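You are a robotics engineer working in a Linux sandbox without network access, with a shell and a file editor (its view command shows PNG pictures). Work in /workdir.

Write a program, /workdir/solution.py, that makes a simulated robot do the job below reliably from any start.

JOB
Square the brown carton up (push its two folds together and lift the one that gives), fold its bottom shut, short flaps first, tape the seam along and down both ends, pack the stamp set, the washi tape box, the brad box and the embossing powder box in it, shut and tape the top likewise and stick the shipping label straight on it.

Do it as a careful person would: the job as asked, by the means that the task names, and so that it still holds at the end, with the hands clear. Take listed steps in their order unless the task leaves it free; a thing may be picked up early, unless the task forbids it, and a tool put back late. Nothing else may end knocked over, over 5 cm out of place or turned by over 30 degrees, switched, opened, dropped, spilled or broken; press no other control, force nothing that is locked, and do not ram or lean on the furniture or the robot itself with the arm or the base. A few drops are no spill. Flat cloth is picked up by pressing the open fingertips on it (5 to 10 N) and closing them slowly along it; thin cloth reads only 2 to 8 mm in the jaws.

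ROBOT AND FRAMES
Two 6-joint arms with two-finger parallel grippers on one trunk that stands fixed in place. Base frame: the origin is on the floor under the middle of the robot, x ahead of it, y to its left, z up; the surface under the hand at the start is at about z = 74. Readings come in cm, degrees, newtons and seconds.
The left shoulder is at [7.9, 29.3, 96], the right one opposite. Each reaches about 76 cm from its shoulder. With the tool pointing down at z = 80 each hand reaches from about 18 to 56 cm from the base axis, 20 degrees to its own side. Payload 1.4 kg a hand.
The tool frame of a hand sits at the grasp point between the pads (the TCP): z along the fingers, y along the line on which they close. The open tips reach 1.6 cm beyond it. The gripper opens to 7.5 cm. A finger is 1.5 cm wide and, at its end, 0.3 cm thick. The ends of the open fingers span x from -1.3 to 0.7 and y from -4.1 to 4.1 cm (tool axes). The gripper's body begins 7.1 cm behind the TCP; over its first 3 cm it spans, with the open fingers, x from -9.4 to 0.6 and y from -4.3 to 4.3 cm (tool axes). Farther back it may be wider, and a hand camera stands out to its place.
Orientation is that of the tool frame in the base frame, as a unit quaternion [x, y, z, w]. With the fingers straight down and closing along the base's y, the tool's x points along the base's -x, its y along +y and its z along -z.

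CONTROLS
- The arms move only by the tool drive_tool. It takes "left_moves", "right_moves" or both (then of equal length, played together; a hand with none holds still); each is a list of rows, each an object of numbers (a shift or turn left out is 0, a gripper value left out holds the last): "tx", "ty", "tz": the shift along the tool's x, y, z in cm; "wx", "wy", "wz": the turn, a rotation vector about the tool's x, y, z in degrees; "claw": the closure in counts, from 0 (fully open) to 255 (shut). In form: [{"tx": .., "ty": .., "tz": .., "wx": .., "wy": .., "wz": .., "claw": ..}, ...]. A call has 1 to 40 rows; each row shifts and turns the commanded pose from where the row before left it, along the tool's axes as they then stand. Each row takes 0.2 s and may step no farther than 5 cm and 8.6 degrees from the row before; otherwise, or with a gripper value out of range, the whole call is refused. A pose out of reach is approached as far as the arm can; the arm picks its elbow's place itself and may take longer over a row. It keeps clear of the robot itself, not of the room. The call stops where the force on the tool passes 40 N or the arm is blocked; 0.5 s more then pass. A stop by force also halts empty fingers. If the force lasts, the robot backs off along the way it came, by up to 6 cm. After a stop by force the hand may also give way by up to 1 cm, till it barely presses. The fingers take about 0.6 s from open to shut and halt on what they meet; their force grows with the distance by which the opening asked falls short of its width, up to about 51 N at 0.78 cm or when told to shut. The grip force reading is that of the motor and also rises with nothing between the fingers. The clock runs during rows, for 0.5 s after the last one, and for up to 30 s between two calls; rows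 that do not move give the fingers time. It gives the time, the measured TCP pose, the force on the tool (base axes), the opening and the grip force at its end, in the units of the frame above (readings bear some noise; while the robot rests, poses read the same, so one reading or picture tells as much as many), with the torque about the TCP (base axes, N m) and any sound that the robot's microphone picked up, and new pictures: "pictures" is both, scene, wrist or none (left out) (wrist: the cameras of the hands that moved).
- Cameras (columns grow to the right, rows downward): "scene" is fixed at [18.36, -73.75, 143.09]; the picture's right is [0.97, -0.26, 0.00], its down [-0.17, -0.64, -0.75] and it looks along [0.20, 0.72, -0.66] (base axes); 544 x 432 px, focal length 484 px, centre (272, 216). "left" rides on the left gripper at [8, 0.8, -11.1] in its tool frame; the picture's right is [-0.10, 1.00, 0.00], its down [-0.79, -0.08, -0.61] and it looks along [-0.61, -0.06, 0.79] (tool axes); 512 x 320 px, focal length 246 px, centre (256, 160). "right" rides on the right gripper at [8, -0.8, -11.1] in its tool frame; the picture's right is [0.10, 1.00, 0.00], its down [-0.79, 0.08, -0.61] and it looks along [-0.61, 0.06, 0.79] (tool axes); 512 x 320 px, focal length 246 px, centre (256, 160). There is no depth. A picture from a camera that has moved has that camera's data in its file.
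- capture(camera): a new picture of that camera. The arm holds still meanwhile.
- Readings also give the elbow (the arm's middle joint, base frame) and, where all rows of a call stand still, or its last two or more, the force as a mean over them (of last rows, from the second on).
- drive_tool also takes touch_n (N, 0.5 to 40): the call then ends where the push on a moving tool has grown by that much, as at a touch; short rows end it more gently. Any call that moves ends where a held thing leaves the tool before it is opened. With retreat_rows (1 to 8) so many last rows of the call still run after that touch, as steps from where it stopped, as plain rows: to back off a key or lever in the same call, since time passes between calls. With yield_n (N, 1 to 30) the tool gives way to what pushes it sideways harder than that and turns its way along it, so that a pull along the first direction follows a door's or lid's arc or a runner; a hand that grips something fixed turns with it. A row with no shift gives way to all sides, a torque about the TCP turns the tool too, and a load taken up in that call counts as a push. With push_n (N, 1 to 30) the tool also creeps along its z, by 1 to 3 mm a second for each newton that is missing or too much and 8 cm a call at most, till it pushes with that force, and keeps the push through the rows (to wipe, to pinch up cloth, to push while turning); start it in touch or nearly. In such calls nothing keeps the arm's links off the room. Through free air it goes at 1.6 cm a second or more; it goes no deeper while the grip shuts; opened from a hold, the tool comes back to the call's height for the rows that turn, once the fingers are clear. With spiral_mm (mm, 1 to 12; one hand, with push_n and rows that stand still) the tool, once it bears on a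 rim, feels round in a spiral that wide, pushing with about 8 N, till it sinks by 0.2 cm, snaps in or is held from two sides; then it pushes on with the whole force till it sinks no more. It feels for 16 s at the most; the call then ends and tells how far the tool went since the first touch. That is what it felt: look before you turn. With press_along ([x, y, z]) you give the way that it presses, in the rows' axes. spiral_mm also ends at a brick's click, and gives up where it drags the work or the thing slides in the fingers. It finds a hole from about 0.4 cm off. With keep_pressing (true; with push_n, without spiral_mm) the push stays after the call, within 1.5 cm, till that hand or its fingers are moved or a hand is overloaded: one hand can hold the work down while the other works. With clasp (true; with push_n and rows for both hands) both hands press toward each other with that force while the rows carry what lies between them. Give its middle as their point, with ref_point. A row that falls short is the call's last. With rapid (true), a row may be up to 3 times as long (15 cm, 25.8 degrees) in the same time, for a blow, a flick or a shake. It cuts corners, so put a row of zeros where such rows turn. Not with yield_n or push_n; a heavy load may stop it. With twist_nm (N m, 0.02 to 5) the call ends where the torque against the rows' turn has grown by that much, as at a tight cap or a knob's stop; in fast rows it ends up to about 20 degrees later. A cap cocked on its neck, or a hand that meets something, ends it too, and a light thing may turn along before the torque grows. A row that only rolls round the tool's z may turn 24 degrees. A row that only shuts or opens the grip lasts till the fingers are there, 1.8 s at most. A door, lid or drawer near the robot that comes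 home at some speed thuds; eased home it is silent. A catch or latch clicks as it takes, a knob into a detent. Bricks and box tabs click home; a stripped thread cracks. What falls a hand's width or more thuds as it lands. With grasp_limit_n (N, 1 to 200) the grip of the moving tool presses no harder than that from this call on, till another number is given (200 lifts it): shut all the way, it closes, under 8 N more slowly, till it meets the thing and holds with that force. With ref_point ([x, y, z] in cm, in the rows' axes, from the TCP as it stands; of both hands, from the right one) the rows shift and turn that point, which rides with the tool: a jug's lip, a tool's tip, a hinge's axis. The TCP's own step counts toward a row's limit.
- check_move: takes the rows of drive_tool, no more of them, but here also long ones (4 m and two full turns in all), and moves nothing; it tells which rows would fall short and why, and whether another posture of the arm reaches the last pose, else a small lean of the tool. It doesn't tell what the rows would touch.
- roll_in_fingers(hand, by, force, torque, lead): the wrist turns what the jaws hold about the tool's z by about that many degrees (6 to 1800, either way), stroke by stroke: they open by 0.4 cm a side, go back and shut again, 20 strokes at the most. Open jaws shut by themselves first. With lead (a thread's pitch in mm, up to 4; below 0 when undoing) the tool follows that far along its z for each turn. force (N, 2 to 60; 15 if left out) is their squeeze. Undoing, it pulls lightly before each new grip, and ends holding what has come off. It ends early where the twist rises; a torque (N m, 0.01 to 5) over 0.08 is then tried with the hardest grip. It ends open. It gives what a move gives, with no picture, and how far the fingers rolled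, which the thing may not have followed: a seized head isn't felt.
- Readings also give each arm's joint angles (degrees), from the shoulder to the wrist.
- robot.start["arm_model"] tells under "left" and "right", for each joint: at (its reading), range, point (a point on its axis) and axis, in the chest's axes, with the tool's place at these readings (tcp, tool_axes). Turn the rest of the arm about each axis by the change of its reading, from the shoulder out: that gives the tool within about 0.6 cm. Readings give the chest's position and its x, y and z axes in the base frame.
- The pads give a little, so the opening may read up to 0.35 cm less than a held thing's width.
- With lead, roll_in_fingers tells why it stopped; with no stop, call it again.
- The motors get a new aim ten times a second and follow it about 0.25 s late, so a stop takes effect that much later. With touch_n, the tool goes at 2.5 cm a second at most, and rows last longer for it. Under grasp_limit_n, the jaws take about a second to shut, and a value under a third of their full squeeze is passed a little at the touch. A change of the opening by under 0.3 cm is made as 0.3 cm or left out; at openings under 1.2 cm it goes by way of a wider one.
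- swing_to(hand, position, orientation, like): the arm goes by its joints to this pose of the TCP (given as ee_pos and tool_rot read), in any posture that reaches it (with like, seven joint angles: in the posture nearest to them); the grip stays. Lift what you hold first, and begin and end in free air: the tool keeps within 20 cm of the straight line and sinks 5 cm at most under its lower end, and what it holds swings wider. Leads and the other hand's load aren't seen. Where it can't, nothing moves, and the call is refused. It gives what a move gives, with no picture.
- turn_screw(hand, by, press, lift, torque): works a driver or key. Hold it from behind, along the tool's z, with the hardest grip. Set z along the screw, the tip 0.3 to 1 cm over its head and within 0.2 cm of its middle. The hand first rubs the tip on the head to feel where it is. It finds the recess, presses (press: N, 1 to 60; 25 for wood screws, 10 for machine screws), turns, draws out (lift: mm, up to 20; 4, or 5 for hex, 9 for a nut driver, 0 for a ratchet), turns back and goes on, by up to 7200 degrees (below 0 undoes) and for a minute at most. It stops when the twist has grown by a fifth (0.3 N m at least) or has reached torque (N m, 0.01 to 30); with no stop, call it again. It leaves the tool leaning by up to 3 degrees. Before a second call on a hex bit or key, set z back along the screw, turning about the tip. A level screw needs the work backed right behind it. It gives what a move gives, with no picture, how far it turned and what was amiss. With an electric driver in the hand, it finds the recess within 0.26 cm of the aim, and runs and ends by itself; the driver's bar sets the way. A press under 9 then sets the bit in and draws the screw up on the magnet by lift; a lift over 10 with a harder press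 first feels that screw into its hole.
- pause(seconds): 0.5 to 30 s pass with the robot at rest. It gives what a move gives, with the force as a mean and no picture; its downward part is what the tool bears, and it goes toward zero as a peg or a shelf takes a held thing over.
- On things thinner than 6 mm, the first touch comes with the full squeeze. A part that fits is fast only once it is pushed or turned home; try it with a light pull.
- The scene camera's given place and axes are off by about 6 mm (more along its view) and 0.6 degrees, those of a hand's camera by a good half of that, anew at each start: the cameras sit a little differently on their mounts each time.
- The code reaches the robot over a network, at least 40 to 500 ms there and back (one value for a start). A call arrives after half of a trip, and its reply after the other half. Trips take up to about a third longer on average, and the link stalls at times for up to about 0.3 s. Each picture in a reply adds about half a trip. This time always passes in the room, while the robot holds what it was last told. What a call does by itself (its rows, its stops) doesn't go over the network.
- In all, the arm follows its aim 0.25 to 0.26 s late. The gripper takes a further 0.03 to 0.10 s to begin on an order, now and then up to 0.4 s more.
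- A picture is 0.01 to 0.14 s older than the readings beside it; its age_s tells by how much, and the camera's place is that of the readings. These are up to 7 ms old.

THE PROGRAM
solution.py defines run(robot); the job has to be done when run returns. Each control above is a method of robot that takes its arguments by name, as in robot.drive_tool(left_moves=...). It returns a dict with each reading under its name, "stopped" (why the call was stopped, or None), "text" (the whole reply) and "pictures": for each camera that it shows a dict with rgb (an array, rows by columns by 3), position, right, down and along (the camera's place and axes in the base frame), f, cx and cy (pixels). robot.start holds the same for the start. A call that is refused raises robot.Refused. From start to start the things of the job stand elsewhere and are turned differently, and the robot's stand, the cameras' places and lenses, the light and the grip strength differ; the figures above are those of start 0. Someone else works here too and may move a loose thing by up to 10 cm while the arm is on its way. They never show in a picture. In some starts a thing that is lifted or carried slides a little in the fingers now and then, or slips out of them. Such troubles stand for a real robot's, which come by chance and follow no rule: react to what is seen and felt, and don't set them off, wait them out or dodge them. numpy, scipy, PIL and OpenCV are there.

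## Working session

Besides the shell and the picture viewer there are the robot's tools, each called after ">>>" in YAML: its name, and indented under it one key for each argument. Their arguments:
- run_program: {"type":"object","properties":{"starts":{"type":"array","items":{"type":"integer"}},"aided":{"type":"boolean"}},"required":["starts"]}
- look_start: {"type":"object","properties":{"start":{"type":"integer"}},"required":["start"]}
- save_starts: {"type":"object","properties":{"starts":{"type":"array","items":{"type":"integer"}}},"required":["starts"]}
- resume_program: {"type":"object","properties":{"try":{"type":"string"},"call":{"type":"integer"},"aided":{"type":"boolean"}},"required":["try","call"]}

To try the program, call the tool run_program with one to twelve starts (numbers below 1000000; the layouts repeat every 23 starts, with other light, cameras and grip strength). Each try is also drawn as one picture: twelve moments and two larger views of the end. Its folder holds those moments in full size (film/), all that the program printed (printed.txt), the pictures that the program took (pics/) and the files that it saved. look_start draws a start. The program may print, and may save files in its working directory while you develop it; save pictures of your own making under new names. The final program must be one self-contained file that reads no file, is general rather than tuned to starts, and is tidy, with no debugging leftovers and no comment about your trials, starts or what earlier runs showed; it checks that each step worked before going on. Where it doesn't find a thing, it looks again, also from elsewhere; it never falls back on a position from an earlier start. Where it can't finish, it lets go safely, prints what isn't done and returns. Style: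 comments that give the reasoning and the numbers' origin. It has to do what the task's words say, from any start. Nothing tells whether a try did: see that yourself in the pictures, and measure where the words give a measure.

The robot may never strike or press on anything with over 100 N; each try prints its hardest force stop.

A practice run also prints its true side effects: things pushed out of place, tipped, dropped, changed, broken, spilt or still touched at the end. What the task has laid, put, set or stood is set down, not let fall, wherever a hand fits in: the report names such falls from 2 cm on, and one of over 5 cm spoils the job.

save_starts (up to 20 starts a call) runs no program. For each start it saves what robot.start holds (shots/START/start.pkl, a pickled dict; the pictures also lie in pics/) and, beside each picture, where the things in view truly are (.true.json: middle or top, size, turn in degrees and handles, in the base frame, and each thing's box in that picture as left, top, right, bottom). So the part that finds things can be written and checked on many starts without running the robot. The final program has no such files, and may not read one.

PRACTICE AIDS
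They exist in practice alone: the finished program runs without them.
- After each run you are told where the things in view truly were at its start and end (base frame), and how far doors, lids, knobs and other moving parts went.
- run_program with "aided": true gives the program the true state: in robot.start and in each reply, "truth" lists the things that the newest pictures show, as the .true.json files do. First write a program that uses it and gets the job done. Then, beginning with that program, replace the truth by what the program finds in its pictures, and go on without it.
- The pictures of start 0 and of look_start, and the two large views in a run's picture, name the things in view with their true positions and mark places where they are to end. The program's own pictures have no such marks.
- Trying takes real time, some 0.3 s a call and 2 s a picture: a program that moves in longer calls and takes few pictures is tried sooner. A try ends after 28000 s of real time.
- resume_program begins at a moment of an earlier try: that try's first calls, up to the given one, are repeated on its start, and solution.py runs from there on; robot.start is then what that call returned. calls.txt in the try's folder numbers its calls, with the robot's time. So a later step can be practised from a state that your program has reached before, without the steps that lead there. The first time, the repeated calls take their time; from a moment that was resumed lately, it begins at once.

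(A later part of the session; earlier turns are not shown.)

>>> run_program:
  starts: [63,64,65,66,67,68,69,70,71,72,73,74]

```text
start 63: the program ran to its end; ended at 1780 s after 959 calls; force stops 0; side effects: none; picture: runs/135_start63/film.png
truly, at the start (base frame, cm): stamp set middle [45.2, 7.4, 75.5], turned -13.0 degrees; brown carton inside top [42.1, -12.4, 81.3], turned -80.0 degrees; washi tape box middle [43.8, 16.3, 75.9], turned -77.0 degrees; brad box middle [55.3, 4.6, 75.2], turned -163.0 degrees; embossing powder box middle [55.7, 14.4, 75.7], turned 144.0 degrees; shipping label middle [69.5, 12.0, 81.5], turned -87.0 degrees; brown carton left bottom flap middle [37.9, -10.1, 74.8], turned to 0.0 degrees (shut 90.0, open 0.0); brown carton front bottom flap middle [38.0, -13.1, 74.2], turned to 0.0 degrees (shut 90.0, open 0.0); brown carton left wall middle [45.8, -8.8, 74.8], turned to 2.0 degrees (shut 90.0, open 0.0); brown carton back bottom flap middle [40.3, -26.9, 75.1], turned to 0.0 degrees (shut 90.0, open 0.0); brown carton right bottom flap middle [41.2, -29.8, 74.4], turned to -0.0 degrees (shut 90.0, open 0.0); brown carton back wall middle [48.6, -25.5, 75.1], turned to 178.0 degrees (shut 90.0, open 0.0); brown carton left top flap middle [53.7, -7.4, 74.8], turned to 0.0 degrees (shut 90.0, open 0.0); brown carton front top flap middle [54.6, -10.4, 74.2], turned to 0.0 degrees (shut 90.0, open 0.0); brown carton right wall middle [49.1, -28.5, 74.4], turned to 2.0 degrees (shut 90.0, open 0.0); brown carton back top flap middle [56.9, -24.2, 75.1], turned to 0.0 degrees (shut 90.0, open 0.0)
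truly, at the end (base frame, cm): brown carton middle [49.7, -17.8, 79.0], turned -57.0 degrees; shipping label middle [43.5, -22.8, 84.0], turned -149.0 degrees; brown carton back wall middle [38.0, -26.1, 79.0], turned to 92.4 degrees (shut 90.0, open 0.0); brown carton back top flap middle [41.0, -24.2, 83.8], turned to 90.3 degrees (shut 90.0, open 0.0); brown carton right top flap middle [47.3, -27.6, 83.4], turned to 90.1 degrees (shut 90.0, open 0.0); folded purple t-shirt middle [43.0, -75.7, 77.0], turned -89.0 degrees; brown carton right wall middle [49.4, -30.5, 79.0], turned to 87.6 degrees (shut 90.0, open 0.0); red tape gun middle [52.1, -47.3, 76.9], turned 8.0 degrees; folded purple t-shirt middle [44.0, -76.0, 75.0], turned -91.0 degrees; brown carton left top flap middle [40.4, -16.3, 83.1], turned to 95.3 degrees (shut 90.0, open 0.0); brown carton front top flap middle [46.7, -19.8, 83.8], turned to 90.3 degrees (shut 90.0, open 0.0)
truly, parts that move: brown carton left bottom flap turns from 90 (shut) to 0 (open) degrees: 0 at the start, 0 to 157.2 on the way, 89.7 at the end; brown carton front bottom flap turns from 90 (shut) to 0 (open) degrees: 0 at the start, -0.3 to 90.5 on the way, 90 at the end; brown carton left wall turns from 90 (shut) to 0 (open) degrees: 2 at the start, 2 to 135 on the way, 87.6 at the end; brown carton back bottom flap turns from 90 (shut) to 0 (open) degrees: 0 at the start, -0.2 to 90.6 on the way, 90 at the end; brown carton right bottom flap turns from 90 (shut) to 0 (open) degrees: -0 at the start, -0 to 161.1 on the way, 89.7 at the end; brown carton back wall turns from 90 (shut) to 0 (open) degrees: 178 at the start, 45 to 178 on the way, 92.4 at the end; brown carton left top flap turns from 90 (shut) to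 0 (open) degrees: 0 at the start, -53.4 to 157.5 on the way, 95.3 at the end; brown carton front top flap turns from 90 (shut) to 0 (open) degrees: 0 at the start, -2.4 to 90.5 on the way, 90.3 at the end
The carton is packed, taped and labelled.

start 64: the program ran to its end; ended at 2043 s after 858 calls; force stops 0; side effects: none; picture: runs/135_start64/film.png
truly, at the start (base frame, cm): stamp set middle [46.3, -2.9, 75.5], turned 147.0 degrees; brown carton inside top [41.7, -21.3, 81.3], turned -88.0 degrees; washi tape box middle [36.0, 5.7, 75.9], turned -8.0 degrees; brad box middle [61.8, -15.3, 75.2], turned 123.0 degrees; embossing powder box middle [34.8, -2.5, 75.7], turned 18.0 degrees; shipping label middle [63.9, 2.0, 81.5], turned -90.0 degrees; brown carton front bottom flap middle [37.6, -21.4, 74.2], turned to 0.0 degrees (shut 90.0, open 0.0); brown carton left bottom flap middle [37.8, -18.4, 74.8], turned to 0.0 degrees (shut 90.0, open 0.0); brown carton back bottom flap middle [38.1, -35.4, 75.1], turned to 0.0 degrees (shut 90.0, open 0.0); brown carton right bottom flap middle [38.6, -38.4, 74.4], turned to -0.0 degrees (shut 90.0, open 0.0); brown carton left wall middle [45.8, -18.1, 74.8], turned to 2.0 degrees (shut 90.0, open 0.0); brown carton back wall middle [46.5, -35.1, 75.1], turned to 178.0 degrees (shut 90.0, open 0.0); brown carton right wall middle [46.6, -38.1, 74.4], turned to 2.0 degrees (shut 90.0, open 0.0); brown carton left top flap middle [53.8, -17.8, 74.8], turned to 0.0 degrees (shut 90.0, open 0.0); brown carton front top flap middle [54.3, -20.8, 74.2], turned to 0.0 degrees (shut 90.0, open 0.0); brown carton back top flap middle [54.9, -34.7, 75.1], turned to 0.0 degrees (shut 90.0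, open 0.0)
truly, at the end (base frame, cm): brown carton middle [48.3, -18.4, 79.0], turned -54.0 degrees; shipping label middle [42.7, -22.5, 84.0], turned -144.0 degrees; brown carton back wall middle [37.0, -27.3, 79.0], turned to 92.8 degrees (shut 90.0, open 0.0)
truly, parts that move: brown carton front bottom flap turns from 90 (shut) to 0 (open) degrees: 0 at the start, -1.9 to 90.5 on the way, 90 at the end; brown carton left bottom flap turns from 90 (shut) to 0 (open) degrees: 0 at the start, 0 to 157.4 on the way, 89.7 at the end; brown carton back bottom flap turns from 90 (shut) to 0 (open) degrees: 0 at the start, -2.3 to 90.6 on the way, 90 at the end; brown carton right bottom flap turns from 90 (shut) to 0 (open) degrees: -0 at the start, -0 to 161.8 on the way, 89.7 at the end; brown carton left wall turns from 90 (shut) to 0 (open) degrees: 2 at the start, 2 to 135 on the way, 87.2 at the end; brown carton back wall turns from 90 (shut) to 0 (open) degrees: 178 at the start, 45 to 178 on the way, 92.8 at the end; brown carton right wall turns from 90 (shut) to 0 (open) degrees: 2 at the start, 2 to 135 on the way, 87.2 at the end; brown carton left top flap turns from 90 (shut) to 0 (open) degrees: 0 at the start, -54.5 to 156.3 on the way, 94.5 at the end
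The carton is packed, taped and labelled.

start 65: the program ran to its end; ended at 2012 s after 921 calls; force stops 0; side effects: none; picture: runs/135_start65/film.png
truly, at the start (base frame, cm): brown carton middle [42.5, -15.8, 74.2], turned -90.0 degrees; stamp set middle [41.1, 0.3, 75.5], turned -62.0 degrees; brown carton inside top [38.3, -15.8, 81.3], turned -90.0 degrees; washi tape box middle [35.0, 10.3, 75.9], turned 0.0 degrees; brad box middle [51.6, 3.4, 75.2], turned 120.0 degrees; embossing powder box middle [59.3, -6.8, 75.7], turned 103.0 degrees; shipping label middle [61.0, 6.2, 81.5], turned -90.0 degrees; brown carton front bottom flap middle [34.1, -15.8, 74.2], turned to 0.0 degrees (shut 90.0, open 0.0); brown carton left bottom flap middle [34.5, -12.7, 74.8], turned to 0.0 degrees (shut 90.0, open 0.0); brown carton back bottom flap middle [34.1, -29.7, 75.1], turned to 0.0 degrees (shut 90.0, open 0.0); brown carton left wall middle [42.5, -12.7, 74.8], turned to 2.0 degrees (shut 90.0, open 0.0); brown carton back wall middle [42.5, -29.7, 75.1], turned to 178.0 degrees (shut 90.0, open 0.0); brown carton left top flap middle [50.5, -12.7, 74.8], turned to 0.0 degrees (shut 90.0, open 0.0); brown carton front top flap middle [50.9, -15.8, 74.2], turned to 0.0 degrees (shut 90.0, open 0.0); brown carton back top flap middle [50.9, -29.7, 75.1], turned to 0.0 degrees (shut 90.0, open 0.0); red tape gun middle [47.4, -51.9, 76.9], turned 10.0 degrees
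truly, at the end (base frame, cm): brown carton middle [48.8, -18.4, 79.0], turned -54.0 degrees; shipping label middle [43.3, -22.9, 84.0], turned -145.0 degrees; brown carton back top flap middle [40.3, -25.1, 83.8], turned to 90.2 degrees (shut 90.0, open 0.0); brown carton back wall middle [37.5, -27.2, 79.0], turned to 91.7 degrees (shut 90.0, open 0.0); brown carton right top flap middle [47.0, -28.2, 83.4], turned to 90.0 degrees (shut 90.0, open 0.0); brown carton left top flap middle [39.3, -17.4, 83.1], turned to 95.2 degrees (shut 90.0, open 0.0); brown carton front top flap middle [45.9, -20.5, 83.8], turned to 90.3 degrees (shut 90.0, open 0.0); brown carton right wall middle [49.1, -31.0, 79.0], turned to 88.3 degrees (shut 90.0, open 0.0); brown carton left wall middle [37.1, -14.6, 79.0], turned to 88.3 degrees (shut 90.0, open 0.0); red tape gun middle [46.4, -52.5, 76.9], turned 10.0 degrees
truly, parts that move: brown carton front bottom flap turns from 90 (shut) to 0 (open) degrees: 0 at the start, -2 to 90.6 on the way, 90 at the end; brown carton left bottom flap turns from 90 (shut) to 0 (open) degrees: 0 at the start, 0 to 156.8 on the way, 89.7 at the end; brown carton back bottom flap turns from 90 (shut) to 0 (open) degrees: 0 at the start, -2.5 to 90.6 on the way, 90 at the end; brown carton left wall turns from 90 (shut) to 0 (open) degrees: 2 at the start, 2 to 135 on the way, 88.3 at the end; brown carton back wall turns from 90 (shut) to 0 (open) degrees: 178 at the start, 45 to 178 on the way, 91.7 at the end; brown carton left top flap turns from 90 (shut) to 0 (open) degrees: 0 at the start, -52.6 to 157.1 on the way, 95.2 at the end; brown carton front top flap turns from 90 (shut) to 0 (open) degrees: 0 at the start, -3.6 to 90.4 on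 the way, 90.3 at the end; brown carton back top flap turns from 90 (shut) to 0 (open) degrees: 0 at the start, 0 to 90.4 on the way, 90.2 at the end
The carton is packed, taped and labelled.

start 66: the program ran to its end; ended at 2297 s after 988 calls; force stops 0; side effects: none; picture: runs/135_start66/film.png
truly, at the start (base frame, cm): brown carton middle [48.1, -7.0, 74.2], turned -91.0 degrees; stamp set middle [43.1, 9.7, 75.5], turned 146.0 degrees; brown carton inside top [43.9, -7.0, 81.3], turned -91.0 degrees; washi tape box middle [37.9, 18.6, 75.9], turned 2.0 degrees; brad box middle [54.9, 9.0, 75.2], turned -58.0 degrees; embossing powder box middle [54.2, 20.4, 75.7], turned -162.0 degrees; shipping label middle [63.6, 16.5, 81.5], turned -90.0 degrees; brown carton front bottom flap middle [39.7, -6.9, 74.2], turned to 0.0 degrees (shut 90.0, open 0.0); brown carton left bottom flap middle [40.2, -3.9, 74.8], turned to 0.0 degrees (shut 90.0, open 0.0); brown carton back bottom flap middle [39.6, -20.9, 75.1], turned to 0.0 degrees (shut 90.0, open 0.0); brown carton right bottom flap middle [40.0, -24.0, 74.4], turned to -0.0 degrees (shut 90.0, open 0.0); brown carton left wall middle [48.2, -4.0, 74.8], turned to 2.0 degrees (shut 90.0, open 0.0); brown carton back wall middle [48.0, -21.0, 75.1], turned to 178.0 degrees (shut 90.0, open 0.0); brown carton right wall middle [48.0, -24.1, 74.4], turned to 2.0 degrees (shut 90.0, open 0.0); brown carton left top flap middle [56.2, -4.1, 74.8], turned to 0.0 degrees (shut 90.0, open 0.0); brown carton front top flap middle [56.5, -7.1, 74.2], turned to 0.0 degrees (shut 90.0, open 0.0)
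truly, at the end (base frame, cm): brown carton middle [48.8, -17.8, 79.0], turned -57.0 degrees; shipping label middle [42.7, -21.7, 84.0], turned -148.0 degrees; brown carton back wall middle [37.0, -25.9, 79.0], turned to 91.9 degrees (shut 90.0, open 0.0); brown carton back top flap middle [40.0, -24.0, 83.8], turned to 90.2 degrees (shut 90.0, open 0.0); brown carton right top flap middle [46.4, -27.5, 83.4], turned to 90.1 degrees (shut 90.0, open 0.0); folded purple t-shirt middle [43.8, -72.6, 77.0], turned -89.0 degrees; brown carton right wall middle [48.4, -30.4, 79.0], turned to 88.1 degrees (shut 90.0, open 0.0); folded purple t-shirt middle [44.2, -71.6, 75.0], turned -92.0 degrees; brown carton left top flap middle [39.4, -16.2, 83.0], turned to 95.9 degrees (shut 90.0, open 0.0); red tape gun middle [52.2, -41.4, 76.9], turned 10.0 degrees; brown carton front top flap middle [45.8, -19.7, 83.8], turned to 90.3 degrees (shut 90.0, open 0.0); brown carton left wall middle [37.3, -13.3, 79.0], turned to 88.1 degrees (shut 90.0, open 0.0)
truly, parts that move: brown carton front bottom flap turns from 90 (shut) to 0 (open) degrees: 0 at the start, -1.5 to 90.5 on the way, 90 at the end; brown carton left bottom flap turns from 90 (shut) to 0 (open) degrees: 0 at the start, 0 to 158.2 on the way, 89.7 at the end; brown carton back bottom flap turns from 90 (shut) to 0 (open) degrees: 0 at the start, -1.1 to 90.6 on the way, 90 at the end; brown carton right bottom flap turns from 90 (shut) to 0 (open) degrees: -0 at the start, -0 to 162.3 on the way, 89.7 at the end; brown carton left wall turns from 90 (shut) to 0 (open) degrees: 2 at the start, 2 to 135 on the way, 88.1 at the end; brown carton back wall turns from 90 (shut) to 0 (open) degrees: 178 at the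 start, 45 to 178 on the way, 91.9 at the end; brown carton right wall turns from 90 (shut) to 0 (open) degrees: 2 at the start, 2 to 135 on the way, 88.1 at the end; brown carton left top flap turns from 90 (shut) to 0 (open) degrees: 0 at the start, -52.2 to 158.5 on the way, 95.9 at the end
Trying again: a fingertip slid off its flap
The carton is packed, taped and labelled.

start 67: the program ran to its end; ended at 2016 s after 970 calls; force stops 0; side effects: none; picture: runs/135_start67/film.png
truly, at the start (base frame, cm): brown carton middle [40.6, -6.4, 74.2], turned -80.0 degrees; stamp set middle [37.6, 12.7, 75.5], turned 8.0 degrees; brown carton inside top [36.5, -7.1, 81.3], turned -80.0 degrees; washi tape box middle [36.7, 21.0, 75.9], turned 9.0 degrees; brad box middle [50.7, 10.2, 75.2], turned 174.0 degrees; embossing powder box middle [53.7, 18.5, 75.7], turned -105.0 degrees; shipping label middle [69.9, 17.0, 81.5], turned -82.0 degrees; brown carton left bottom flap middle [32.2, -4.8, 74.8], turned to 0.0 degrees (shut 90.0, open 0.0); brown carton front bottom flap middle [32.4, -7.8, 74.2], turned to 0.0 degrees (shut 90.0, open 0.0); brown carton left wall middle [40.1, -3.4, 74.8], turned to 2.0 degrees (shut 90.0, open 0.0); brown carton back bottom flap middle [34.8, -21.6, 75.1], turned to 0.0 degrees (shut 90.0, open 0.0); brown carton back wall middle [43.0, -20.2, 75.1], turned to 178.0 degrees (shut 90.0, open 0.0); brown carton right bottom flap middle [35.7, -24.5, 74.4], turned to -0.0 degrees (shut 90.0, open 0.0); brown carton left top flap middle [48.0, -2.0, 74.8], turned to 0.0 degrees (shut 90.0, open 0.0); brown carton right wall middle [43.5, -23.2, 74.4], turned to 2.0 degrees (shut 90.0, open 0.0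); brown carton front top flap middle [48.9, -4.9, 74.2], turned to 0.0 degrees (shut 90.0, open 0.0)
truly, at the end (base frame, cm): brown carton middle [48.8, -17.6, 79.0], turned -55.0 degrees; shipping label middle [42.7, -22.8, 84.0], turned -145.0 degrees; brown carton back wall middle [37.1, -26.0, 79.0], turned to 90.4 degrees (shut 90.0, open 0.0); brown carton back top flap middle [40.0, -23.9, 83.8], turned to 90.4 degrees (shut 90.0, open 0.0); folded purple t-shirt middle [43.5, -71.9, 77.0], turned -89.0 degrees; folded purple t-shirt middle [44.2, -71.3, 75.0], turned -91.0 degrees; brown carton right top flap middle [46.7, -27.2, 83.4], turned to 90.3 degrees (shut 90.0, open 0.0)
truly, parts that move: brown carton left bottom flap turns from 90 (shut) to 0 (open) degrees: 0 at the start, 0 to 158.3 on the way, 89.7 at the end; brown carton front bottom flap turns from 90 (shut) to 0 (open) degrees: 0 at the start, -1.5 to 90.8 on the way, 90 at the end; brown carton left wall turns from 90 (shut) to 0 (open) degrees: 2 at the start, 2 to 135 on the way, 89.6 at the end; brown carton back bottom flap turns from 90 (shut) to 0 (open) degrees: 0 at the start, -1.4 to 90.8 on the way, 90.3 at the end; brown carton back wall turns from 90 (shut) to 0 (open) degrees: 178 at the start, 45 to 178 on the way, 90.4 at the end; brown carton right bottom flap turns from 90 (shut) to 0 (open) degrees: -0 at the start, -0 to 160.9 on the way, 89.7 at the end; brown carton left top flap turns from 90 (shut) to 0 (open) degrees: 0 at the start, -50.9 to 159.3 on the way, 96.7 at the end; brown carton right wall turns from 90 (shut) to 0 (open) degrees: 2 at the start, 2 to 135 on the way, 89.6 at the end
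Trying again: a pose is out of reach
Trying again: missed the stamp set
The carton is packed, taped and labelled.

start 68: the program ran to its end; ended at 1987 s after 1009 calls; force stops 0; side effects: none; picture: runs/135_start68/film.png
truly, at the start (base frame, cm): stamp set middle [40.0, 11.8, 75.5], turned 0.0 degrees; brown carton inside top [43.3, -5.8, 81.3], turned -90.0 degrees; washi tape box middle [35.9, 20.0, 75.9], turned -108.0 degrees; brad box middle [67.2, 3.9, 75.2], turned 111.0 degrees; embossing powder box middle [55.2, 14.2, 75.7], turned -73.0 degrees; shipping label middle [66.0, 16.2, 81.5], turned -90.0 degrees; brown carton front bottom flap middle [39.1, -5.8, 74.2], turned to 0.0 degrees (shut 90.0, open 0.0); brown carton left bottom flap middle [39.5, -2.7, 74.8], turned to 0.0 degrees (shut 90.0, open 0.0); brown carton back bottom flap middle [39.1, -19.7, 75.1], turned to 0.0 degrees (shut 90.0, open 0.0); brown carton left wall middle [47.5, -2.7, 74.8], turned to 2.0 degrees (shut 90.0, open 0.0); brown carton back wall middle [47.5, -19.7, 75.1], turned to 178.0 degrees (shut 90.0, open 0.0); brown carton right wall middle [47.5, -22.8, 74.4], turned to 2.0 degrees (shut 90.0, open 0.0); brown carton left top flap middle [55.5, -2.7, 74.8], turned to 0.0 degrees (shut 90.0, open 0.0); brown carton front top flap middle [55.9, -5.8, 74.2], turned to 0.0 degrees (shut 90.0, open 0.0); brown carton back top flap middle [55.9, -19.7, 75.1], turned to 0.0 degrees (shut 90.0, open 0.0); red tape gun middle [52.4, -41.9, 76.9], turned 10.0 degrees
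truly, at the end (base frame, cm): brown carton middle [49.5, -13.8, 79.0], turned -98.0 degrees; stamp set middle [38.3, 10.7, 75.5], turned -41.0 degrees; washi tape box middle [36.2, 19.0, 75.9], turned -132.0 degrees; brad box middle [67.2, 3.9, 75.2], turned 111.0 degrees; embossing powder box middle [55.2, 14.2, 75.7], turned -73.0 degrees; shipping label middle [66.0, 16.2, 81.5], turned -90.0 degrees; brown carton left top flap middle [43.8, -1.7, 86.7], turned to -24.1 degrees (shut 90.0, open 0.0)
truly, parts that move: brown carton front bottom flap turns from 90 (shut) to 0 (open) degrees: 0 at the start, -1.3 to 90.5 on the way, 90.3 at the end; brown carton left bottom flap turns from 90 (shut) to 0 (open) degrees: 0 at the start, 0 to 157.2 on the way, 92.9 at the end; brown carton back bottom flap turns from 90 (shut) to 0 (open) degrees: 0 at the start, -1.7 to 90.6 on the way, 90.3 at the end; brown carton left wall turns from 90 (shut) to 0 (open) degrees: 2 at the start, 2 to 135 on the way, 87.2 at the end; brown carton back wall turns from 90 (shut) to 0 (open) degrees: 178 at the start, 45 to 178 on the way, 92.8 at the end; brown carton right wall turns from 90 (shut) to 0 (open) degrees: 2 at the start, 2 to 135 on the way, 87.2 at the end; brown carton left top flap turns from 90 (shut) to 0 (open) degrees: 0 at the start, -51.8 to 0 on the way, -24.1 at the end; brown carton front top flap turns from 90 (shut) to 0 (open) degrees: 0 at the start, -1.6 to 1.7 on the way, 0.2 at the end
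Trying again: missed the stamp set
Trying again: missed the stamp set
Trying again: missed the stamp set
Trying again: missed the stamp set
Trying again: missed the stamp set
Trying again: missed the stamp set
Trying again: missed the stamp set
Trying again: missed the stamp set
Trying again: missed the stamp set
Giving up: missed the stamp set
Not done: pack the stamp set; pack the washi tape box; pack the brad box; pack the embossing powder box; slide the boxes together; fold the top shut; tape the top; put the tape gun back; stick the label on

start 69: the program ran to its end; ended at 2332 s after 1119 calls; force stops 0; side effects: none; picture: runs/135_start69/film.png
truly, at the start (base frame, cm): brown carton middle [32.0, -8.2, 74.2], turned -81.0 degrees; stamp set middle [30.0, 6.8, 75.5], turned 0.0 degrees; brown carton inside top [27.8, -8.9, 81.3], turned -81.0 degrees; washi tape box middle [29.7, 13.8, 75.9], turned -170.0 degrees; brad box middle [50.7, 0.7, 75.2], turned -5.0 degrees; embossing powder box middle [44.0, 10.8, 75.7], turned 153.0 degrees; shipping label middle [56.9, 12.6, 81.5], turned -93.0 degrees; brown carton back wall middle [34.3, -22.0, 75.1], turned to 178.0 degrees (shut 90.0, open 0.0); brown carton back bottom flap middle [26.0, -23.4, 75.1], turned to 0.0 degrees (shut 90.0, open 0.0); brown carton front bottom flap middle [23.7, -9.6, 74.2], turned to 0.0 degrees (shut 90.0, open 0.0); brown carton left bottom flap middle [23.6, -6.6, 74.8], turned to 0.0 degrees (shut 90.0, open 0.0); brown carton left wall middle [31.5, -5.3, 74.8], turned to 2.0 degrees (shut 90.0, open 0.0); brown carton right bottom flap middle [26.9, -26.3, 74.4], turned to -0.0 degrees (shut 90.0, open 0.0); brown carton right wall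 middle [34.8, -25.0, 74.4], turned to 2.0 degrees (shut 90.0, open 0.0); brown carton back top flap middle [42.6, -20.7, 75.1], turned to 0.0 degrees (shut 90.0, open 0.0); brown carton front top flap middle [40.3, -6.9, 74.2], turned to 0.0 degrees (shut 90.0, open 0.0)
truly, at the end (base frame, cm): shipping label middle [44.9, -24.0, 84.0], turned -144.0 degrees; label feeder middle [59.5, 12.5, 77.7], turned -93.0 degrees
truly, parts that move: brown carton back wall turns from 90 (shut) to 0 (open) degrees: 178 at the start, 45 to 178 on the way, 92.8 at the end; brown carton back bottom flap turns from 90 (shut) to 0 (open) degrees: 0 at the start, -0.6 to 90.6 on the way, 90 at the end; brown carton front bottom flap turns from 90 (shut) to 0 (open) degrees: 0 at the start, -1 to 90.5 on the way, 90 at the end; brown carton left bottom flap turns from 90 (shut) to 0 (open) degrees: 0 at the start, 0 to 158.3 on the way, 89.7 at the end; brown carton left wall turns from 90 (shut) to 0 (open) degrees: 2 at the start, 2 to 135 on the way, 87.2 at the end; brown carton right bottom flap turns from 90 (shut) to 0 (open) degrees: -0 at the start, -0 to 162.6 on the way, 89.7 at the end; brown carton right wall turns from 90 (shut) to 0 (open) degrees: 2 at the start, 2 to 135 on the way, 87.2 at the end; brown carton back top flap turns from 90 (shut) to 0 (open) degrees: 0 at the start, 0 to 90.4 on the way, 90.2 at the end
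Trying again: missed the washi tape box
Trying again: missed the embossing powder box
Trying again: the tape did not stick all the way
Trying again: a pose is out of reach
The carton is packed, taped and labelled.

start 70: the program ran to its end; ended at 1899 s after 878 calls; force stops 0; side effects: none; picture: runs/135_start70/film.png
truly, at the start (base frame, cm): stamp set middle [32.2, -0.2, 75.5], turned 12.0 degrees; brown carton inside top [34.0, -21.8, 81.3], turned -72.0 degrees; washi tape box middle [27.1, 8.6, 75.9], turned -94.0 degrees; brad box middle [42.7, 0.9, 75.2], turned 5.0 degrees; embossing powder box middle [33.9, 9.1, 75.7], turned -98.0 degrees; shipping label middle [51.1, 5.9, 81.5], turned -92.0 degrees; brown carton left bottom flap middle [29.4, -20.1, 74.8], turned to 0.0 degrees (shut 90.0, open 0.0); brown carton left wall middle [37.1, -17.7, 74.8], turned to 2.0 degrees (shut 90.0, open 0.0); brown carton front bottom flap middle [30.0, -23.1, 74.2], turned to 0.0 degrees (shut 90.0, open 0.0); brown carton left top flap middle [44.7, -15.2, 74.8], turned to 0.0 degrees (shut 90.0, open 0.0); brown carton front top flap middle [46.0, -18.0, 74.2], turned to 0.0 degrees (shut 90.0, open 0.0); brown carton back bottom flap middle [34.3, -36.4, 75.1], turned to 0.0 degrees (shut 90.0, open 0.0); brown carton back wall middle [42.2, -33.9, 75.1], turned to 178.0 degrees (shut 90.0, open 0.0); brown carton back top flap middle [50.2, -31.3, 75.1], turned to 0.0 degrees (shut 90.0, open 0.0); red tape gun middle [42.4, -51.9, 76.9], turned 10.0 degrees; label feeder middle [53.7, 5.8, 77.7], turned -92.0 degrees
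truly, at the end (base frame, cm): brown carton middle [48.0, -17.0, 79.0], turned -58.0 degrees; shipping label middle [42.1, -21.5, 84.0], turned -149.0 degrees; label feeder middle [53.7, 5.8, 77.7], turned -92.0 degrees
truly, parts that move: brown carton left bottom flap turns from 90 (shut) to 0 (open) degrees: 0 at the start, 0 to 157.3 on the way, 89.7 at the end; brown carton left wall turns from 90 (shut) to 0 (open) degrees: 2 at the start, 2 to 135 on the way, 87.2 at the end; brown carton front bottom flap turns from 90 (shut) to 0 (open) degrees: 0 at the start, -1.6 to 90.5 on the way, 90 at the end; brown carton left top flap turns from 90 (shut) to 0 (open) degrees: 0 at the start, -57.4 to 159.3 on the way, 96.5 at the end; brown carton front top flap turns from 90 (shut) to 0 (open) degrees: 0 at the start, -3.1 to 90.5 on the way, 90.4 at the end; brown carton back bottom flap turns from 90 (shut) to 0 (open) degrees: 0 at the start, -2.2 to 90.5 on the way, 90 at the end; brown carton back wall turns from 90 (shut) to 0 (open) degrees: 178 at the start, 45 to 178 on the way, 92.8 at the end; brown carton back top flap turns from 90 (shut) to 0 (open) degrees: 0 at the start, -0.1 to 90.4 on the way, 90.2 at the end
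Trying again: stopped in row 10 (left hand): the arm was blocked (hand on something outside); the commanded pose is now the measured one
The carton is packed, taped and labelled.

start 71: the program ran to its end; ended at 2091 s after 887 calls; force stops 0; side effects: none; picture: runs/135_start71/film.png
truly, at the start (base frame, cm): stamp set middle [29.1, 4.6, 75.5], turned 161.0 degrees; brown carton inside top [25.3, -15.5, 81.3], turned -68.0 degrees; washi tape box middle [23.1, 16.6, 75.9], turned -5.0 degrees; brad box middle [41.5, 8.3, 75.2], turned -69.0 degrees; embossing powder box middle [49.5, -10.8, 75.7], turned -55.0 degrees; shipping label middle [53.1, 12.2, 81.5], turned -93.0 degrees; brown carton back wall middle [34.5, -26.9, 75.1], turned to 178.0 degrees (shut 90.0, open 0.0); brown carton back top flap middle [42.2, -23.7, 75.1], turned to 0.0 degrees (shut 90.0, open 0.0); brown carton front top flap middle [36.9, -10.7, 74.2], turned to 0.0 degrees (shut 90.0, open 0.0); brown carton left wall middle [28.0, -11.1, 74.8], turned to 2.0 degrees (shut 90.0, open 0.0); brown carton left top flap middle [35.4, -8.1, 74.8], turned to 0.0 degrees (shut 90.0, open 0.0); brown carton right wall middle [35.6, -29.7, 74.4], turned to 2.0 degrees (shut 90.0, open 0.0); brown carton back bottom flap middle [26.7, -30.1, 75.1], turned to 0.0 degrees (shut 90.0, open 0.0); brown carton front bottom flap middle [21.4, -17.1, 74.2], turned to 0.0 degrees (shut 90.0, open 0.0); brown carton left bottom flap middle [20.6, -14.2, 74.8], turned to 0.0 degrees (shut 90.0, open 0.0); brown carton right bottom flap middle [28.2, -32.7, 74.4], turned to -0.0 degrees (shut 90.0, open 0.0)
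truly, at the end (base frame, cm): brown carton middle [48.3, -20.1, 79.0], turned -55.0 degrees; shipping label middle [42.7, -24.8, 84.0], turned -145.0 degrees; folded purple t-shirt middle [28.5, -76.9, 77.0], turned -89.0 degrees; folded purple t-shirt middle [29.1, -76.4, 75.0], turned -91.0 degrees; red tape gun middle [37.3, -47.2, 76.9], turned 10.0 degrees; label feeder middle [55.7, 12.0, 77.7], turned -93.0 degrees; brown carton back wall middle [36.8, -28.7, 79.0], turned to 92.5 degrees (shut 90.0, open 0.0); brown carton back top flap middle [39.7, -26.7, 83.8], turned to 90.2 degrees (shut 90.0, open 0.0)
truly, parts that move: brown carton back wall turns from 90 (shut) to 0 (open) degrees: 178 at the start, 45 to 178 on the way, 92.5 at the end; brown carton back top flap turns from 90 (shut) to 0 (open) degrees: 0 at the start, -0.6 to 90.4 on the way, 90.2 at the end; brown carton front top flap turns from 90 (shut) to 0 (open) degrees: 0 at the start, -4.1 to 90.4 on the way, 90.3 at the end; brown carton left wall turns from 90 (shut) to 0 (open) degrees: 2 at the start, 2 to 135 on the way, 87.5 at the end; brown carton left top flap turns from 90 (shut) to 0 (open) degrees: 0 at the start, -57.3 to 158.4 on the way, 96 at the end; brown carton right wall turns from 90 (shut) to 0 (open) degrees: 2 at the start, 2 to 135 on the way, 87.5 at the end; brown carton back bottom flap turns from 90 (shut) to 0 (open) degrees: 0 at the start, -0.5 to 90.6 on the way, 90 at the end; brown carton front bottom flap turns from 90 (shut) to 0 (open) degrees: 0 at the start, -0.5 to 90.5 on the way, 90 at the end
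The carton is packed, taped and labelled.

start 72: the program ran to its end; ended at 1855 s after 955 calls; force stops 0; side effects: none; picture: runs/135_start72/film.png
truly, at the start (base frame, cm): brown carton middle [29.2, -9.0, 74.2], turned -62.0 degrees; stamp set middle [21.7, 10.6, 75.5], turned 174.0 degrees; brown carton inside top [25.5, -10.9, 81.3], turned -62.0 degrees; washi tape box middle [38.9, 10.9, 75.9], turned -1.0 degrees; brad box middle [45.0, -2.9, 75.2], turned 77.0 degrees; embossing powder box middle [22.3, 19.9, 75.7], turned 160.0 degrees; shipping label middle [51.9, 16.1, 81.5], turned -87.0 degrees; brown carton left wall middle [27.8, -6.3, 74.8], turned to 2.0 degrees (shut 90.0, open 0.0); brown carton back wall middle [35.7, -21.4, 75.1], turned to 178.0 degrees (shut 90.0, open 0.0); brown carton front bottom flap middle [21.8, -12.9, 74.2], turned to 0.0 degrees (shut 90.0, open 0.0); brown carton front top flap middle [36.6, -5.1, 74.2], turned to 0.0 degrees (shut 90.0, open 0.0); brown carton left bottom flap middle [20.7, -10.0, 74.8], turned to 0.0 degrees (shut 90.0, open 0.0); brown carton left top flap middle [34.9, -2.6, 74.8], turned to 0.0 degrees (shut 90.0, open 0.0); brown carton back bottom flap middle [28.3, -25.3, 75.1], turned to 0.0 degrees (shut 90.0, open 0.0); brown carton back top flap middle [43.1, -17.5, 75.1], turned to 0.0 degrees (shut 90.0, open 0.0); label feeder middle [54.5, 16.3, 77.7], turned -87.0 degrees
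truly, at the end (base frame, cm): brown carton middle [49.6, -18.5, 79.0], turned -56.0 degrees; shipping label middle [44.3, -23.1, 84.0], turned -146.0 degrees; label feeder middle [54.4, 16.2, 77.7], turned -87.0 degrees; folded purple t-shirt middle [28.8, -72.0, 77.0], turned -90.0 degrees; folded purple t-shirt middle [29.3, -71.3, 75.0], turned -93.0 degrees
truly, parts that move: brown carton left wall turns from 90 (shut) to 0 (open) degrees: 2 at the start, 2 to 135 on the way, 87.2 at the end; brown carton back wall turns from 90 (shut) to 0 (open) degrees: 178 at the start, 45 to 178 on the way, 92.8 at the end; brown carton front bottom flap turns from 90 (shut) to 0 (open) degrees: 0 at the start, -1.7 to 90.5 on the way, 90 at the end; brown carton front top flap turns from 90 (shut) to 0 (open) degrees: 0 at the start, -2.4 to 90.4 on the way, 90.3 at the end; brown carton left bottom flap turns from 90 (shut) to 0 (open) degrees: 0 at the start, 0 to 158.7 on the way, 89.7 at the end; brown carton left top flap turns from 90 (shut) to 0 (open) degrees: 0 at the start, -55.9 to 157.2 on the way, 95.4 at the end; brown carton back bottom flap turns from 90 (shut) to 0 (open) degrees: 0 at the start, -3.5 to 90.6 on the way, 90 at the end; brown carton back top flap turns from 90 (shut) to 0 (open) degrees: 0 at the start, -0.9 to 90.4 on the way, 90.2 at the end
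Trying again: no room at the carton's folds
The carton is packed, taped and labelled.

start 73: the program ran to its end; ended at 2766 s after 1382 calls; force stops 0; side effects: none; picture: runs/135_start73/film.png
truly, at the start (base frame, cm): stamp set middle [49.8, 0.1, 75.5], turned 96.0 degrees; brown carton inside top [43.3, -17.7, 81.3], turned -93.0 degrees; washi tape box middle [46.1, 9.4, 75.9], turned -21.0 degrees; brad box middle [59.7, -3.0, 75.2], turned -45.0 degrees; embossing powder box middle [56.8, 10.4, 75.7], turned 0.0 degrees; shipping label middle [71.3, 7.1, 81.5], turned -84.0 degrees; brown carton front bottom flap middle [39.2, -17.5, 74.2], turned to 0.0 degrees (shut 90.0, open 0.0); brown carton left bottom flap middle [39.7, -14.5, 74.8], turned to 0.0 degrees (shut 90.0, open 0.0); brown carton back bottom flap middle [38.5, -31.5, 75.1], turned to 0.0 degrees (shut 90.0, open 0.0); brown carton left wall middle [47.7, -14.9, 74.8], turned to 2.0 degrees (shut 90.0, open 0.0); brown carton back wall middle [46.9, -31.9, 75.1], turned to 178.0 degrees (shut 90.0, open 0.0); brown carton left top flap middle [55.7, -15.3, 74.8], turned to 0.0 degrees (shut 90.0, open 0.0); brown carton front top flap middle [55.9, -18.3, 74.2], turned to 0.0 degrees (shut 90.0, open 0.0); brown carton back top flap middle [55.2, -32.3, 75.1], turned to 0.0 degrees (shut 90.0, open 0.0); red tape gun middle [57.4, -51.9, 76.9], turned 10.0 degrees
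truly, at the end (base frame, cm): brown carton middle [53.7, -16.0, 79.0], turned -58.0 degrees; stamp set middle [54.0, -23.1, 76.2], turned 123.0 degrees; washi tape box middle [45.0, -21.3, 76.5], turned 121.0 degrees; brad box middle [49.7, -26.9, 75.9], turned -58.0 degrees; embossing powder box middle [49.8, -16.9, 76.3], turned 123.0 degrees; shipping label middle [71.3, 7.1, 81.5], turned -84.0 degrees
truly, parts that move: brown carton front bottom flap turns from 90 (shut) to 0 (open) degrees: 0 at the start, 0 to 90.5 on the way, 90 at the end; brown carton left bottom flap turns from 90 (shut) to 0 (open) degrees: 0 at the start, 0 to 157.8 on the way, 89.7 at the end; brown carton back bottom flap turns from 90 (shut) to 0 (open) degrees: 0 at the start, -1.2 to 90.6 on the way, 90 at the end; brown carton left wall turns from 90 (shut) to 0 (open) degrees: 2 at the start, 2 to 135 on the way, 87.8 at the end; brown carton back wall turns from 90 (shut) to 0 (open) degrees: 178 at the start, 45 to 178 on the way, 92.2 at the end; brown carton left top flap turns from 90 (shut) to 0 (open) degrees: 0 at the start, -52.7 to 155.8 on the way, 94.6 at the end; brown carton front top flap turns from 90 (shut) to 0 (open) degrees: 0 at the start, -4.1 to 90.4 on the way, 52.8 at the end; brown carton back top flap turns from 90 (shut) to 0 (open) degrees: 0 at the start, 0 to 90.4 on the way, 52.7 at the end
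Trying again: cannot see how the tape gun sits in the hand
Trying again: cannot see how the tape gun sits in the hand
Trying again: the roller does not run along the top
Trying again: missed the washi tape box
Trying again: cannot see how the tape gun sits in the hand
Trying again: cannot see how the tape gun sits in the hand
Trying again: cannot see how the tape gun sits in the hand
Trying again: cannot see how the tape gun sits in the hand
Trying again: cannot see how the tape gun sits in the hand
Trying again: cannot see how the tape gun sits in the hand
Trying again: cannot see how the tape gun sits in the hand
Trying again: cannot see how the tape gun sits in the hand
Trying again: cannot see how the tape gun sits in the hand
Giving up: cannot see how the tape gun sits in the hand
Not done: tape the top; put the tape gun back; stick the label on

start 74: the program ran to its end; ended at 2423 s after 1038 calls; force stops 0; side effects: none; picture: runs/135_start74/film.png
truly, at the start (base frame, cm): stamp set middle [40.9, -5.5, 75.5], turned 5.0 degrees; brown carton inside top [38.3, -20.7, 81.3], turned -90.0 degrees; washi tape box middle [37.2, 6.5, 75.9], turned 82.0 degrees; brad box middle [60.1, -11.7, 75.2], turned 122.0 degrees; embossing powder box middle [51.8, 6.2, 75.7], turned 171.0 degrees; shipping label middle [61.0, 1.3, 81.5], turned -90.0 degrees; brown carton back bottom flap middle [34.1, -34.7, 75.1], turned to 0.0 degrees (shut 90.0, open 0.0); brown carton front bottom flap middle [34.1, -20.7, 74.2], turned to 0.0 degrees (shut 90.0, open 0.0); brown carton left bottom flap middle [34.5, -17.7, 74.8], turned to 0.0 degrees (shut 90.0, open 0.0); brown carton right bottom flap middle [34.5, -37.7, 74.4], turned to -0.0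 degrees (shut 90.0, open 0.0); brown carton back wall middle [42.5, -34.7, 75.1], turned to 178.0 degrees (shut 90.0, open 0.0); brown carton left wall middle [42.5, -17.7, 74.8], turned to 2.0 degrees (shut 90.0, open 0.0); brown carton right wall middle [42.5, -37.8, 74.4], turned to 2.0 degrees (shut 90.0, open 0.0); brown carton back top flap middle [50.9, -34.7, 75.1], turned to 0.0 degrees (shut 90.0, open 0.0); brown carton left top flap middle [50.5, -17.7, 74.8], turned to 0.0 degrees (shut 90.0, open 0.0); brown carton front top flap middle [50.9, -20.7, 74.2], turned to 0.0 degrees (shut 90.0, open 0.0)
truly, at the end (base frame, cm): brown carton middle [47.9, -17.7, 79.0], turned -57.0 degrees; shipping label middle [42.2, -22.4, 84.0], turned -147.0 degrees
truly, parts that move: brown carton back bottom flap turns from 90 (shut) to 0 (open) degrees: 0 at the start, -2.9 to 90.7 on the way, 90 at the end; brown carton front bottom flap turns from 90 (shut) to 0 (open) degrees: 0 at the start, -1.6 to 90.6 on the way, 90 at the end; brown carton left bottom flap turns from 90 (shut) to 0 (open) degrees: 0 at the start, 0 to 156.9 on the way, 89.7 at the end; brown carton right bottom flap turns from 90 (shut) to 0 (open) degrees: -0 at the start, -0 to 162.4 on the way, 89.7 at the end; brown carton back wall turns from 90 (shut) to 0 (open) degrees: 178 at the start, 45 to 178 on the way, 91.7 at the end; brown carton left wall turns from 90 (shut) to 0 (open) degrees: 2 at the start, 2 to 135 on the way, 88.3 at the end; brown carton right wall turns from 90 (shut) to 0 (open) degrees: 2 at the start, 2 to 135 on the way, 88.3 at the end; brown carton back top flap turns from 90 (shut) to 0 (open) degrees: 0 at the start, 0 to 90.4 on the way, 90.2 at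 the end
Trying again: stopped in row 4 (right hand): the held thing left the tool; the commanded pose is now the measured one
Trying again: missed the embossing powder box
Trying again: the embossing powder box is not where it was
The carton is packed, taped and labelled.
```

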